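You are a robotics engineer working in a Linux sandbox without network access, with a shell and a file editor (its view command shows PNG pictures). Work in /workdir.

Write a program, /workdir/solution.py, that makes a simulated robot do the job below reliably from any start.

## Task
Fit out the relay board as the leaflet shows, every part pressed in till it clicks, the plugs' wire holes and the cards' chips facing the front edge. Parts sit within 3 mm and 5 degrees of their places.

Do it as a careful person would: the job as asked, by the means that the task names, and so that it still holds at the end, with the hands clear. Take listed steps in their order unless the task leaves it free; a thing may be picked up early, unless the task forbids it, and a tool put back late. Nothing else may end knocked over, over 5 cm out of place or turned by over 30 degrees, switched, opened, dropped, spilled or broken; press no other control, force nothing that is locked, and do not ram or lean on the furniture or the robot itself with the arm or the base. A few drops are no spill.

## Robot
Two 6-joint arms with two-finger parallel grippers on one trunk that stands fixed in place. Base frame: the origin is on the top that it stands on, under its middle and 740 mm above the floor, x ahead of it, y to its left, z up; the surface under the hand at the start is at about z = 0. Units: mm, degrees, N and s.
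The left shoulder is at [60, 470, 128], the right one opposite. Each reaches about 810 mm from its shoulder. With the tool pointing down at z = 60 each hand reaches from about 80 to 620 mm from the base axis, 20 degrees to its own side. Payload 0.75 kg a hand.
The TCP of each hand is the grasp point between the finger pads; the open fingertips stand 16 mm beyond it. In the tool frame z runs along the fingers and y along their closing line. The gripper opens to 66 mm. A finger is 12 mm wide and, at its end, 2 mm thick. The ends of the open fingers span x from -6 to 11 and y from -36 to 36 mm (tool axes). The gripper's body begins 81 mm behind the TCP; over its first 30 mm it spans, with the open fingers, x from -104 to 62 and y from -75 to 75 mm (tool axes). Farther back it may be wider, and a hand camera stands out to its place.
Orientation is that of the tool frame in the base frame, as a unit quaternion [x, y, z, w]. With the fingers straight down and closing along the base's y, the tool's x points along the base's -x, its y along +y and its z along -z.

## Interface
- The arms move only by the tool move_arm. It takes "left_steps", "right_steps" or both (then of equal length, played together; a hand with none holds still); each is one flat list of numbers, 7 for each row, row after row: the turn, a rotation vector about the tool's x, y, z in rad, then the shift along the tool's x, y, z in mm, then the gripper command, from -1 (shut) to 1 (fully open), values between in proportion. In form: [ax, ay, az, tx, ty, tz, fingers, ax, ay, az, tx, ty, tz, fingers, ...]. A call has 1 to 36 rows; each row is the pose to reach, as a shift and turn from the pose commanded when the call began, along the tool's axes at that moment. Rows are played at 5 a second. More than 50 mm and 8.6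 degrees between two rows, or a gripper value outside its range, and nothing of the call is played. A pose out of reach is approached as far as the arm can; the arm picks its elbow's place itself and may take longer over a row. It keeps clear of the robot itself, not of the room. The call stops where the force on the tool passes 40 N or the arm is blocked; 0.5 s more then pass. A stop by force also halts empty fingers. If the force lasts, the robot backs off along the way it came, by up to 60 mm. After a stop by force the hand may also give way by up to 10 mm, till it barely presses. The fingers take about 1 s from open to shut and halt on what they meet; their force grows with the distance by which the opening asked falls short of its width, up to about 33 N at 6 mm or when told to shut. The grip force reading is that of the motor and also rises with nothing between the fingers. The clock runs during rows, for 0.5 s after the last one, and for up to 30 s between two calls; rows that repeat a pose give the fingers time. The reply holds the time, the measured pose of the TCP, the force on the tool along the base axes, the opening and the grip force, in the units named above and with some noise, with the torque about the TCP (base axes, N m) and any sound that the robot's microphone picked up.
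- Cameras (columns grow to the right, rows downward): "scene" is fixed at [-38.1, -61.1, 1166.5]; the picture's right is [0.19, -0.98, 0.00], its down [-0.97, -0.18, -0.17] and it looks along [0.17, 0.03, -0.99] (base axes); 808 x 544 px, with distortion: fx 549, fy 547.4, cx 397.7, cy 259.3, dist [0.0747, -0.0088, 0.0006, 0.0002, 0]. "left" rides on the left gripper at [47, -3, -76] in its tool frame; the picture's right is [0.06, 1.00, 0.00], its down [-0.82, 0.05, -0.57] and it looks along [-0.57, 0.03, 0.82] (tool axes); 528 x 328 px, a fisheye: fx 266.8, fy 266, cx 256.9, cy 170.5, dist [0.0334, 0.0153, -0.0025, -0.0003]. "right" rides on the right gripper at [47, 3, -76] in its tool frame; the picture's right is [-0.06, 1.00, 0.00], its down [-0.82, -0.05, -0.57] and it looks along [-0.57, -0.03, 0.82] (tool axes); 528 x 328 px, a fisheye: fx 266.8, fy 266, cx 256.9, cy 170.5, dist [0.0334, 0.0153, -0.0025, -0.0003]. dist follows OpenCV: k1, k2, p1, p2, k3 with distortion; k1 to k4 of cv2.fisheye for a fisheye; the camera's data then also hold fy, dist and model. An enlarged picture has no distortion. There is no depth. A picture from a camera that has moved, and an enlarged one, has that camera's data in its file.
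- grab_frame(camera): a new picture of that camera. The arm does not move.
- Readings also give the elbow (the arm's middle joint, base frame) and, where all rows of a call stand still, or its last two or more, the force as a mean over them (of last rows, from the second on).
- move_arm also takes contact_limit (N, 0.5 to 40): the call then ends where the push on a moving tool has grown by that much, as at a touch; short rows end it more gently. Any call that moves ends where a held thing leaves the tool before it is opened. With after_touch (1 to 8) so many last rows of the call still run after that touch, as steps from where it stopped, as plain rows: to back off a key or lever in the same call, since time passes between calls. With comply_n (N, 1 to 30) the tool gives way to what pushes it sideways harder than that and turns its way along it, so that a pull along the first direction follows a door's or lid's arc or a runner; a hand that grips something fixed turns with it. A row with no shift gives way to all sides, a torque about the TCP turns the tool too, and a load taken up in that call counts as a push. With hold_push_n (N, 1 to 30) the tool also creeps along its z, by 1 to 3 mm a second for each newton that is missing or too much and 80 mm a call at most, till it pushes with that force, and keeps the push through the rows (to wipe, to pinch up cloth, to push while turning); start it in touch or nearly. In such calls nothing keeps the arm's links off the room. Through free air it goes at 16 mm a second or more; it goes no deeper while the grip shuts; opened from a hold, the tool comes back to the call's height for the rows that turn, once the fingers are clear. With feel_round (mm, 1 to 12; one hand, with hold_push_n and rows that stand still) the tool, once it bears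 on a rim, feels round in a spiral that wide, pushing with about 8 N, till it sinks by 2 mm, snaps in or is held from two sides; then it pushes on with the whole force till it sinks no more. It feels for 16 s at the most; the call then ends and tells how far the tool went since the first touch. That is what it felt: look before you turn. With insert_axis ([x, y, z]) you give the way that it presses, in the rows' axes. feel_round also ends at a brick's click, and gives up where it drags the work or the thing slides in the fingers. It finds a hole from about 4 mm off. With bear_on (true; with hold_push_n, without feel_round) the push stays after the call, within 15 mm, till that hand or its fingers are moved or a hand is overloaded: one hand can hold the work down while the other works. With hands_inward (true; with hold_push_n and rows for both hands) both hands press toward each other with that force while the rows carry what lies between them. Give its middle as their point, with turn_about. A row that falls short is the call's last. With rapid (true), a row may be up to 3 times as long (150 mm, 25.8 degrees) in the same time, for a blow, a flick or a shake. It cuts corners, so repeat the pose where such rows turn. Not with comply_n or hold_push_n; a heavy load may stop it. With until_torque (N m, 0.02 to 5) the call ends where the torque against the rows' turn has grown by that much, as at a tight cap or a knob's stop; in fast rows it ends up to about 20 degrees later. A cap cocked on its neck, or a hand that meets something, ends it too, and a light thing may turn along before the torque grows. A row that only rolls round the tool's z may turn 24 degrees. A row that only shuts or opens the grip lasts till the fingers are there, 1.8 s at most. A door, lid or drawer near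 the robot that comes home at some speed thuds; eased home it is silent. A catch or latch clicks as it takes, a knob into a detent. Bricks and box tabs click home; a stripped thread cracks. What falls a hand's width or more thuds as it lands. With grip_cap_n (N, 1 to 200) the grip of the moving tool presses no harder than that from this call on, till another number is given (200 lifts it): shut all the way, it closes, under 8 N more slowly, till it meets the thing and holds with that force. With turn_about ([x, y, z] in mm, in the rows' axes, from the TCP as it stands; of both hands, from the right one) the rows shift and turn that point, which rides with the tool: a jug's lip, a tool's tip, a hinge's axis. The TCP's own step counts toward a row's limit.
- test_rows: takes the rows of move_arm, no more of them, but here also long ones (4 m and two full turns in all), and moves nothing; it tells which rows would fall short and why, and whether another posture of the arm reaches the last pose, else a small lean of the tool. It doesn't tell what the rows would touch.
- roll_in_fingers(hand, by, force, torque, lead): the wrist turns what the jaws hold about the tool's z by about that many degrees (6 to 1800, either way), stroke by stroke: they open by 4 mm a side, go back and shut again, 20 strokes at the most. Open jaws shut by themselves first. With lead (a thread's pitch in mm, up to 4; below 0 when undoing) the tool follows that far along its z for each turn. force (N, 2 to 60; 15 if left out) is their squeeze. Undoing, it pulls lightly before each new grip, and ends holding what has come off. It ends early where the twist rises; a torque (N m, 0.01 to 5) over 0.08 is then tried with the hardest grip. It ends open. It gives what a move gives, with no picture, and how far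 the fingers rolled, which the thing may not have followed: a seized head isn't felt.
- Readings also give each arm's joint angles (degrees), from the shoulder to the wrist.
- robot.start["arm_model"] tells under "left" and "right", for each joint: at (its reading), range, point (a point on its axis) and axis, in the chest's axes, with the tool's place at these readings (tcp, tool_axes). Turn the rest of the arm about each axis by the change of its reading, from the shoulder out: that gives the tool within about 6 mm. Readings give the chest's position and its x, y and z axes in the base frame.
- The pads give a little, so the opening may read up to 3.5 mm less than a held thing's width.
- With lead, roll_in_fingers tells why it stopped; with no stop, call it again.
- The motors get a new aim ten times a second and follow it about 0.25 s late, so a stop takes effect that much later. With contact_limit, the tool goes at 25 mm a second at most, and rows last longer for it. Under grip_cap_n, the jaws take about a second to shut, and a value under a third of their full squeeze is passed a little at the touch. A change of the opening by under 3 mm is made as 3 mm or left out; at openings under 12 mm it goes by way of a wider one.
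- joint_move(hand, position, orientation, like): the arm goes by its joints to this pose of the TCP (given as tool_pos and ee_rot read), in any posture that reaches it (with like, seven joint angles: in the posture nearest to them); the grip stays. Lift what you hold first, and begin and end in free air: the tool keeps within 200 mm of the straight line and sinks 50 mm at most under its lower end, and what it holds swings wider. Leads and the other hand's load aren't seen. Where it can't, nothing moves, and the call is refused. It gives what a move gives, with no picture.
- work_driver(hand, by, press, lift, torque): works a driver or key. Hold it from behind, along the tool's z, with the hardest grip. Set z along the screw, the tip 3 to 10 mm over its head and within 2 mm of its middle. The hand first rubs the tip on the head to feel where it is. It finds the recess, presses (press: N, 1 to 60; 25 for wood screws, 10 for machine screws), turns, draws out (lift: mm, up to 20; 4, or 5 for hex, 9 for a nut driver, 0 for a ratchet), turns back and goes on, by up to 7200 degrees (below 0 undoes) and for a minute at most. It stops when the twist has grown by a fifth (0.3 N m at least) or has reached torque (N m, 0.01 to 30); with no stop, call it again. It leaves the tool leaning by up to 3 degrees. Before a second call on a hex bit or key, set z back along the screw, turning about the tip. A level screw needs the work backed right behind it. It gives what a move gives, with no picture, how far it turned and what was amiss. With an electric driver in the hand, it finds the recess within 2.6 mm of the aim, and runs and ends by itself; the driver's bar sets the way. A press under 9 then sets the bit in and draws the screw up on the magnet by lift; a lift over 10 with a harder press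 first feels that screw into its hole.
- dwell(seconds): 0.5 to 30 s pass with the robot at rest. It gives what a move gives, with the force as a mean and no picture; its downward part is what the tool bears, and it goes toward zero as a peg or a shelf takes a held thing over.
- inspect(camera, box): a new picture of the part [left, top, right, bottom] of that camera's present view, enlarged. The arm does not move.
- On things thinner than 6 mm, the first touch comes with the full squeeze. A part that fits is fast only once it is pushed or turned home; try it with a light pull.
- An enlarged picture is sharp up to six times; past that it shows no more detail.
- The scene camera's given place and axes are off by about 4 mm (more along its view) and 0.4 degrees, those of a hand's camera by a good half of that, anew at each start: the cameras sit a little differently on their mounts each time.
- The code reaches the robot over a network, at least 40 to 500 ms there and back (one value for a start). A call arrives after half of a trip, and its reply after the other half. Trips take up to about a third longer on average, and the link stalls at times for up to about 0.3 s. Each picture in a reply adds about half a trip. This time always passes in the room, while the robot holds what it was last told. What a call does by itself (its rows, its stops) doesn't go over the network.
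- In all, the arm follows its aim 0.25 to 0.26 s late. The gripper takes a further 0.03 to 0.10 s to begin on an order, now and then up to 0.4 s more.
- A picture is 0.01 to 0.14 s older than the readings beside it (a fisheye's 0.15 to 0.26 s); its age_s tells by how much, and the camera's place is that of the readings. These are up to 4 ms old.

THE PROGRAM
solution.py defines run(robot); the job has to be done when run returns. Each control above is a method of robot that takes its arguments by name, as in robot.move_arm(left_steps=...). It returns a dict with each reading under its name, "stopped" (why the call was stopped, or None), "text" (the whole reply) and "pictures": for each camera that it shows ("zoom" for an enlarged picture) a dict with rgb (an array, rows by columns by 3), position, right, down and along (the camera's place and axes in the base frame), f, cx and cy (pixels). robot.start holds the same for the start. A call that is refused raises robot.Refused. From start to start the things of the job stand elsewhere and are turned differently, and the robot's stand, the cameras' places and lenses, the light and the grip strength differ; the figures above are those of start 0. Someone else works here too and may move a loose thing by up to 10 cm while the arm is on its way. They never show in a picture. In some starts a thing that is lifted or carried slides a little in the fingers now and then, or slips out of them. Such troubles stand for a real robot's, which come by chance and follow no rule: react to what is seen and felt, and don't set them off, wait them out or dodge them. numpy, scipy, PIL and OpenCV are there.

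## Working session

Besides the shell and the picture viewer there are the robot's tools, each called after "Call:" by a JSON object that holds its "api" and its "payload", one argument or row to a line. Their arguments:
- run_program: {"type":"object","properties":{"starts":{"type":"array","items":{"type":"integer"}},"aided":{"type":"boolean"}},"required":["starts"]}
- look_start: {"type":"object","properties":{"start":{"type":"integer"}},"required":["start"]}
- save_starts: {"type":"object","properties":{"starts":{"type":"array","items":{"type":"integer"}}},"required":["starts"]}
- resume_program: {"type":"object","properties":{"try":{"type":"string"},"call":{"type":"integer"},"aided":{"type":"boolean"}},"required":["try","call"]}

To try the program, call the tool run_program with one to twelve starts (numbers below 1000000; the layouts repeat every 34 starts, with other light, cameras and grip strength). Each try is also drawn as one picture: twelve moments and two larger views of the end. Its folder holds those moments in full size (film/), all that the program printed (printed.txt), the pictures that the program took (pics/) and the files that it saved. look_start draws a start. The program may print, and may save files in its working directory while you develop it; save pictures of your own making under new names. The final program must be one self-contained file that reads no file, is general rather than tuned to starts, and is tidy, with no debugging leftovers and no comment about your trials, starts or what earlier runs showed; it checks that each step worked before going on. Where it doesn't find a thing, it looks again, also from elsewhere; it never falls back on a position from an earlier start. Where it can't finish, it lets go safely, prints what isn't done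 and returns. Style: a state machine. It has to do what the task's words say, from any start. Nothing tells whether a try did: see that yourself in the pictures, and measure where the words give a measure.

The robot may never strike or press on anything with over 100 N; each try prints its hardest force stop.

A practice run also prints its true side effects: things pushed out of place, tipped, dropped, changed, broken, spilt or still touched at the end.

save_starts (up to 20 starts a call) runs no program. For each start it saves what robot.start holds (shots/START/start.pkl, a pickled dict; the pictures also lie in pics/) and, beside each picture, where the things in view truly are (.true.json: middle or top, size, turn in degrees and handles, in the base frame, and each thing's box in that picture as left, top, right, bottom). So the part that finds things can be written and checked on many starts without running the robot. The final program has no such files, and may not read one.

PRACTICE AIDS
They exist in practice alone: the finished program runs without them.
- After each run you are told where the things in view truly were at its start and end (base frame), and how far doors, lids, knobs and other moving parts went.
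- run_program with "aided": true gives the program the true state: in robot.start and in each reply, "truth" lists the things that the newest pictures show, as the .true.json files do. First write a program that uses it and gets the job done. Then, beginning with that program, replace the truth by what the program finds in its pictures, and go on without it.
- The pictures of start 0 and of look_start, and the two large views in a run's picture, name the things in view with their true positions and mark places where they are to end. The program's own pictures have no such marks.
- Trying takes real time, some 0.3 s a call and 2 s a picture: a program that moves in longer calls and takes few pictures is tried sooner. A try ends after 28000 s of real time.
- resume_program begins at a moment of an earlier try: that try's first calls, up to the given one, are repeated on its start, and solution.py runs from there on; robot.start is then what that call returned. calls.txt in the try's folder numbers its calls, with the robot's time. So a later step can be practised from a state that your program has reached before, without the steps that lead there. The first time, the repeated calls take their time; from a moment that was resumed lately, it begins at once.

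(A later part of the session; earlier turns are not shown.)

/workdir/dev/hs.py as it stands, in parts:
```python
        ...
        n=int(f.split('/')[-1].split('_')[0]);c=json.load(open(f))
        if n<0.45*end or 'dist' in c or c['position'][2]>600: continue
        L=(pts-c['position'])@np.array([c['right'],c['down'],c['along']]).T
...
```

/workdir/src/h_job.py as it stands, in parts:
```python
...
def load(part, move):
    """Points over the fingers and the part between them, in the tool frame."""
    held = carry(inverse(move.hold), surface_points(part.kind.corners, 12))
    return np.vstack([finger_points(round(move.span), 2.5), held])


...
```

View /workdir/tmp/ends.png

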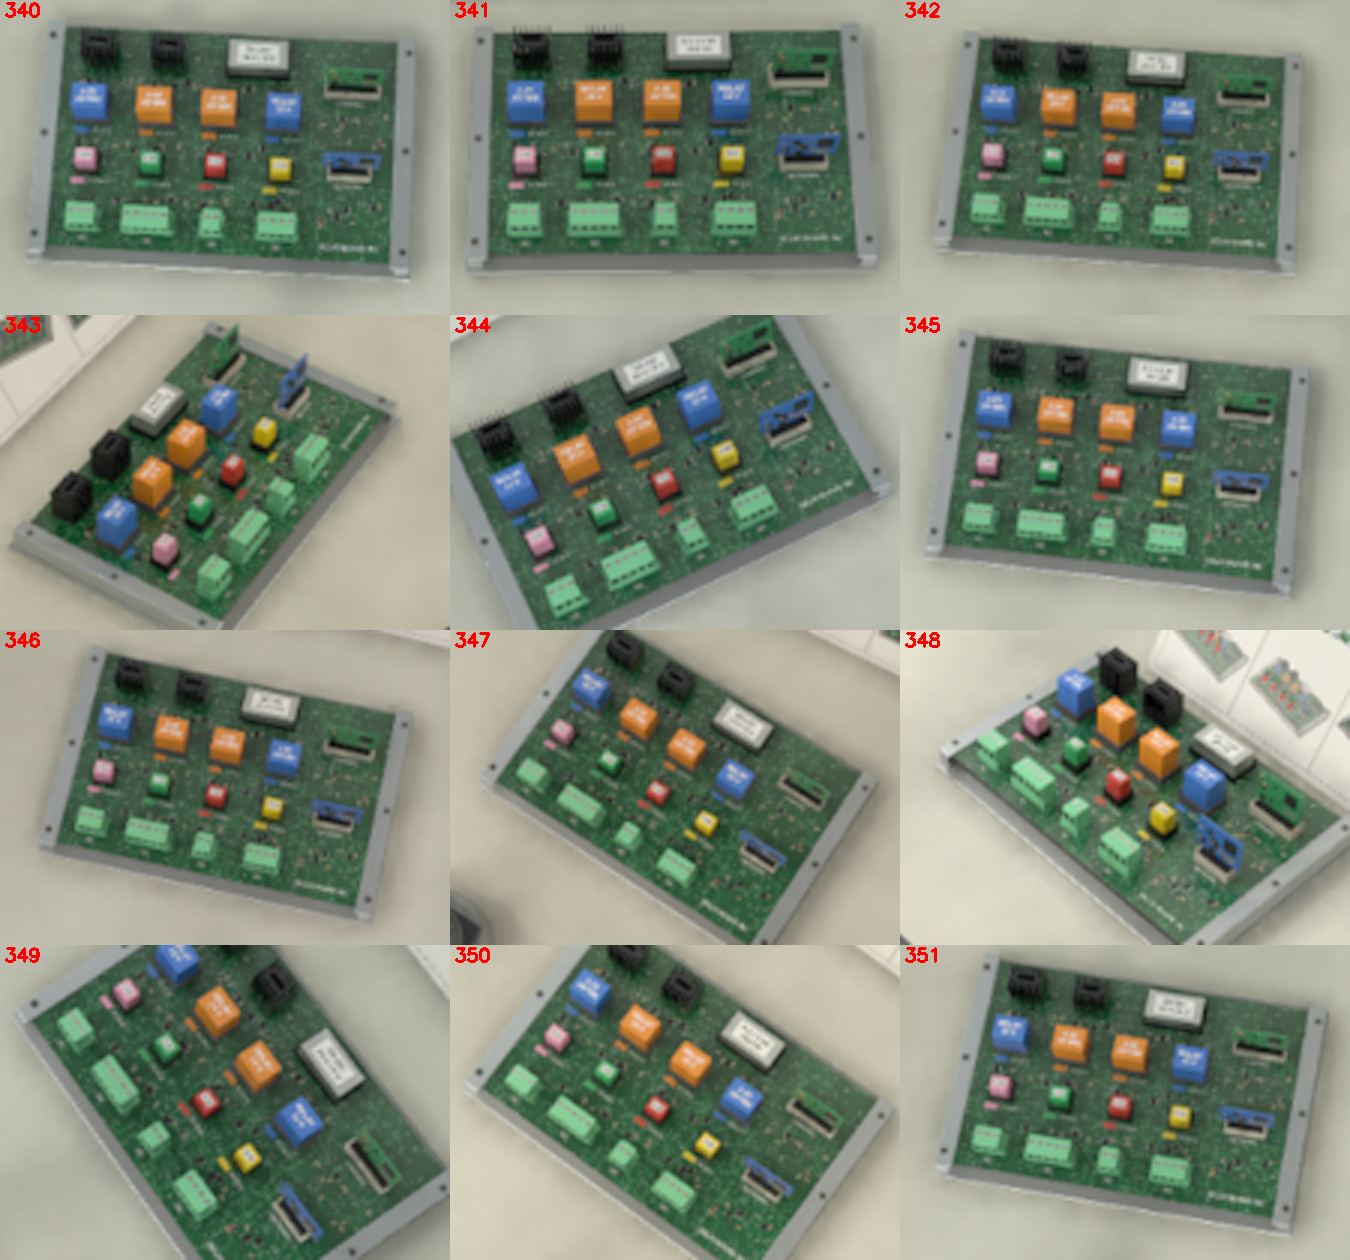

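View /workdir/tmp/hs.png

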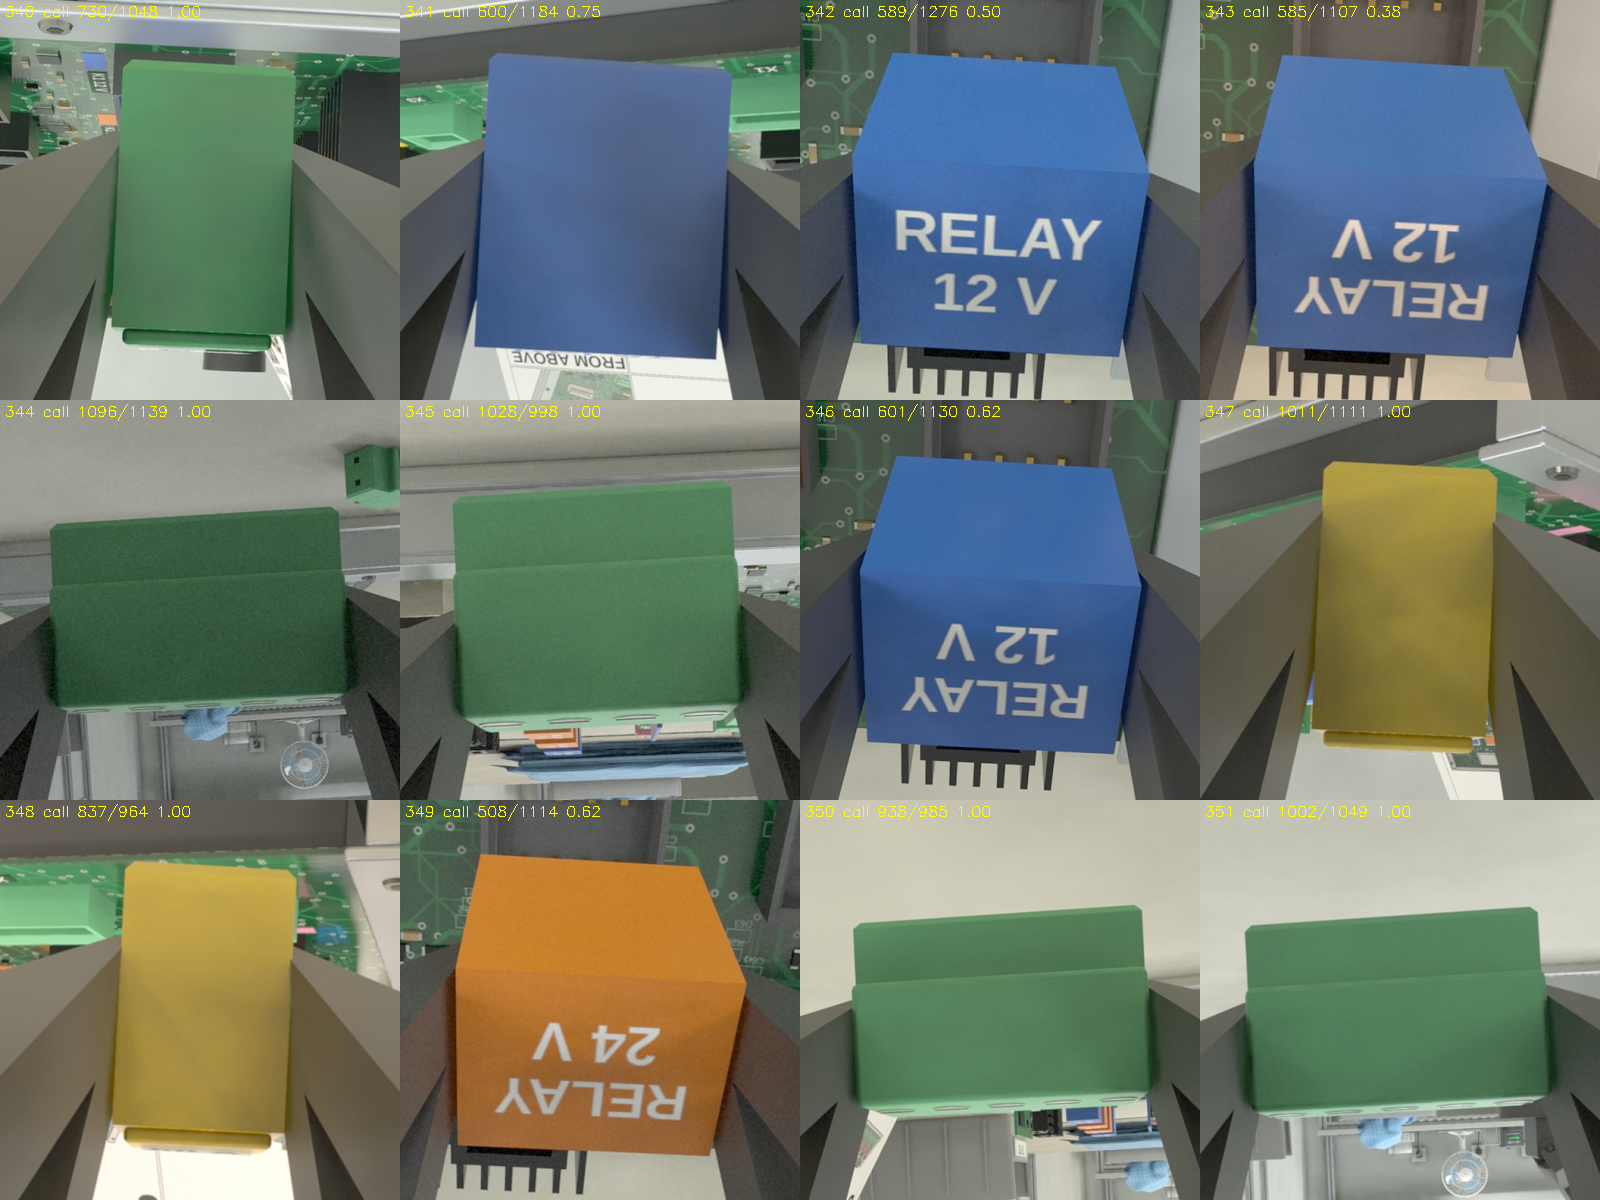

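```bash
cd /workdir; python - <<'E'
for s in range(340,352):
    L=[l.split() for l in open(f'runs/025_start{s}/calls.txt') if l[0].isdigit()]
    code={'move_arm':'m','inspect':'i','test_rows':'t','grab_frame':'G','joint_move':'J'}
    seq=''.join(code[l[3]] for l in L)
    print(s, 'extra text:',[l for l in L if len(l)>4][:3])
    if s in (341,347,349,351):
        for i,c in enumerate(seq):
            if c=='J' and i>5: print('   ',i+1,L[i][1],seq[max(0,i-26):i+1],seq[i+1:i+12])
    else: print('    late G:',[(i+1,L[i][1]) for i,c in enumerate(seq) if c=='G' and i>seq.index('J',5)])
E
```

```text
340 extra text: []
    late G: []
341 extra text: []
    343 549.8 tttmimmmmmiitmimmmmmmmmmmmJ mtttmiimmmm
    418 670.0 tmiimmmmmiitmimmmmmmmmmmmmJ tmmtttmiimm
    449 718.6 ttmiimmmmmiitmiimmmmmmmmmmJ tmmmtttmiim
    479 766.7 mtttmiimmmmmitmimmmmmmmmmmJ tttmmiimmmm
    530 851.5 ttmiimmmmmiitmimmmmmmmmmmmJ tttmmiimmmm
    578 931.9 mmtttmimmmmmitmimmmmmmmmmmJ tttmimmmmmi
    628 1014.4 tmiimmmmmitmiimmmmmmmmmmmmJ tmmtttmimmm
    653 1054.1 mJtmmtttmimmmmmitmimmmmmmmJ tttmiimmmmm
    700 1133.7 mtttmmiimmmmmiitmimmmmmmmmJ tmmtttmiimm
    750 1216.1 mmtttmimmmmmitmimmmmmmmmmmJ tttmiimmmmm
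    798 1326.7 tttmmiimmmmmiitmiimmmmmmmmJ tmiimJiittm
    804 1333.8 immmmmiitmiimmmmmmmmJtmiimJ iittmiimmmm
    841 1391.5 mmtttmmimmmmmitmimmmmmmmmmJ mtttmiimmmm
    911 1503.1 mtttmimmmmmiitmimmmmmmmmmmJ mtttmmiimmm
    983 1631.4 mmtttmimmmmmitmmiimmmmmmmmJ mtttmiimmmm
    1057 1750.0 tttmiimmmmmitmiimmmmmmmmmmJ tmmmtttmiim
    1131 1885.1 mmtttmimmmmmitmmiimmmmmmmmJ mtttmmimmmm
    1158 1939.9 mtttmmimmmmmitmimmmmmmmmmmJ mtttmimmmmm
    1182 1989.8 mmJmtttmimmmmmitmimmmmmmmmJ tm
342 extra text: []
    late G: []
343 extra text: []
    late G: []
344 extra text: []
    late G: []
345 extra text: []
    late G: []
346 extra text: []
    late G: []
347 extra text: []
    338 471.2 tmiimmmmmiitmimmmmmmmmmmmmJ tttmiimmmmm
    409 581.9 mtttmimmmmmitmiimmmmmmmmmmJ tmmmtttmiim
    440 628.1 tttmiimmmmmiitmimmmmmmmmmmJ tmmtttmmiim
    472 678.5 tmmiimmmmmiitmmimmmmmmmmmmJ tttmimmmmmi
    523 753.5 ttmiimmmmmitmmiimmmmmmmmmmJ tmmmtttmimm
    553 796.8 mtttmimmmmmiitmimmmmmmmmmmJ tttmmiimmmm
    607 880.3 ttmimmmmmitmmiimmmmmmmmmmmJ mtttmiimmmm
    677 987.0 mmtttmmimmmmmiitmimmmmmmmmJ tttmimmmmmi
    701 1018.0 mmJtttmimmmmmitmiimmmmmmmmJ tmmtttmiimm
    775 1133.3 mmtttmiimmmmmiitmimmmmmmmmJ tttmmiimmmm
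    845 1242.7 mmmtttmimmmmmiitmimmmmmmmmJ mtttmiimmmm
    899 1339.0 ttmimmmmmitmimmmmmmmmmmmmmJ tmmmmmmJtmm
    907 1350.5 mitmimmmmmmmmmmmmmJtmmmmmmJ tmmtttmiimm
    980 1458.7 mtmmtttmimmmmmitmimmmmmmmmJ mtttmiimmmm
    1006 1504.3 JmtttmiimmmmmitmiimmmmmmmmJ mtttmmiimmm
    1057 1592.8 mtttmmiimmmmmiitmimmmmmmmmJ mtttmimmmmm
    1083 1642.6 JmtttmimmmmmitmimmmmmmmmmmJ mtttmimmmmm
    1109 1677.8 JmtttmimmmmmitmimmmmmmmmmmJ tm
348 extra text: []
    late G: []
349 extra text: []
    366 468.4 tmiimmmmmiitmimmmmmmmmmmmmJ tttmiimmmmm
    414 529.3 mtttmimmmmmiitmimmmmmmmmmmJ tmmtttmimmm
    444 568.3 tttmimmmmmitmiimmmmmmmmmmmJ tmmtttmimmm
    473 605.5 mtttmimmmmmitmiimmmmmmmmmmJ tttmiimmmmm
    525 688.4 ttmiimmmmmiitmiimmmmmmmmmmJ mtttmmiimmm
    555 728.4 tmmiimmmmmiitmiimmmmmmmmmmJ tttmimmmmmi
    610 816.5 mitmiimmmmmtmmtttmiimmmmmmJ tmGtmiimttt
    644 859.0 mtttmimmmmmitmimmmmmmmmmmmJ mtttmimmmmm
    669 889.2 mJmtttmimmmmmitmiimmmmmmmmJ tttmimmmmmi
    691 916.4 mmmmJtttmimmmmmitmimmmmmmmJ tmmtttmiimm
    743 984.8 tttmiimmmmmiitmimmmmmmmmmmJ tttmimmmmmi
    809 1089.8 mmmtttmimmmmmiitmimmmmmmmmJ mtttmiimmmm
    883 1197.7 mmtttmimmmmmitmiimmmmmmmmmJ tmmmtttmiim
    963 1314.6 tttmiimmmmmiitmiimmmmmmmmmJ mtttmiimmmm
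    1015 1389.4 tmmimmmmmitmmiimmmmmmmmmmmJ mtttmmimmmm
    1040 1438.9 mJmtttmmimmmmmitmimmmmmmmmJ mtttmimmmmm
    1064 1479.1 mmJmtttmimmmmmitmimmmmmmmmJ mtttmiimmmm
    1112 1554.1 mmmtttmimmmmmitmimmmmmmmmmJ tm
350 extra text: []
    late G: []
351 extra text: []
    297 395.7 ttmiimmmmmitmimmmmmmmmmmmmJ tttmimmmmmi
    372 507.8 immmmmiitmmiimmmmmmmmmmmmmJ tmmmtttmitm
    411 564.8 imtttmimmmmmitmimmmmmmmmmmJ tmmtttmimmm
    440 605.4 mtttmimmmmmitmiimmmmmmmmmmJ mtttmiimmmm
    470 645.9 tmiimmmmmiitmiimmmmmmmmmmmJ mtttmiimmmm
    497 679.6 mtttmiimmmmmitmimmmmmmmmmmJ tttmiimmmmm
    549 763.0 mmiimmmmmiitmiimmmmmmmmmmmJ tmmmtttmimm
    576 803.7 tmmmtttmimmmmmitmimmmmmmmmJ tttmiimmmmm
    647 911.7 mtttmmiimmmmmiitmimmmmmmmmJ tmmtttmmiim
    698 983.5 mmtttmmimmmmmitmimmmmmmmmmJ tttmiimmmmm
    746 1075.8 mtttmmiimmmmmiitmiimmmmmmmJ tmiimmmmmmm
    759 1090.8 iitmiimmmmmmmJtmiimmmmmmmmJ tttmiimmmmm
    803 1158.3 mmmmtttmimmmmmitmimmmmmmmmJ mtttmmiimmm
    874 1259.3 mmmtttmiimmmmmitmimmmmmmmmJ tmmtttmiimm
    903 1307.6 mtttmiimmmmmiitmiimmmmmmmmJ mtttmimmmmm
    973 1417.1 tttmmiimmmmmiitmimmmmmmmmmJ mtttmimmmmm
    999 1464.3 JmtttmimmmmmitmimmmmmmmmmmJ mtttmimmmmm
    1047 1532.5 mtttmmimmmmmitmimmmmmmmmmmJ tm
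```

```bash
cd /workdir; cat > dev/seq.py <<'E'
import glob,sys,json,cv2,numpy as np
rows=[]
for s,a,b in ((341,778,842),(347,872,925),(349,574,640),(351,722,770)):
    d=f'runs/025_start{s}'
    L=[l.split() for l in open(d+'/calls.txt') if l[0].isdigit()]
    C=[int(l[0]) for l in L if l[3] in('inspect','grab_frame')]
    P=sorted((int(f.split('/')[-1].split('_')[0]),f) for f in glob.glob(d+'/pics/*.png'));P=[f for n,f in P if n>0]
    print(s,len(C),len(P))
    T=[];last=-5
    sel=[(c,f) for c,f in zip(C,P) if a<=c<=b]
    sel=[x for x,y in zip(sel,sel[1:]+[(1e9,0)]) if y[0]>x[0]+1][:10]
    for c,f in sel:
        I=cv2.imread(f);k=300/max(I.shape[:2]);I=cv2.resize(I,None,fx=k,fy=k,interpolation=cv2.INTER_AREA);I=(255*(I/255.)**0.7).astype(np.uint8)
        t=np.zeros((300,300,3),np.uint8);t[:I.shape[0],:I.shape[1]]=I
        p=json.load(open(f[:-4]+'.json'))['position']
        cv2.putText(t,f'{s}:{c} {np.round(p).astype(int).tolist()}',(3,14),0,0.45,(0,255,255),1);T.append(t)
    T+=[np.zeros((300,300,3),np.uint8)]*(10-len(T))
    cv2.imwrite(f'tmp/seq{s}.png',np.vstack([np.hstack(T[:5]),np.hstack(T[5:])]))
cv2.imwrite('tmp/seqA.png',np.vstack([cv2.imread(f'tmp/seq{s}.png') for s in (341,349)]))
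cv2.imwrite('tmp/seqB.png',np.vstack([cv2.imread(f'tmp/seq{s}.png') for s in (347,351)]))
E
python dev/seq.py
```

```text
341 285 285
347 280 280
349 276 276
351 251 251
```

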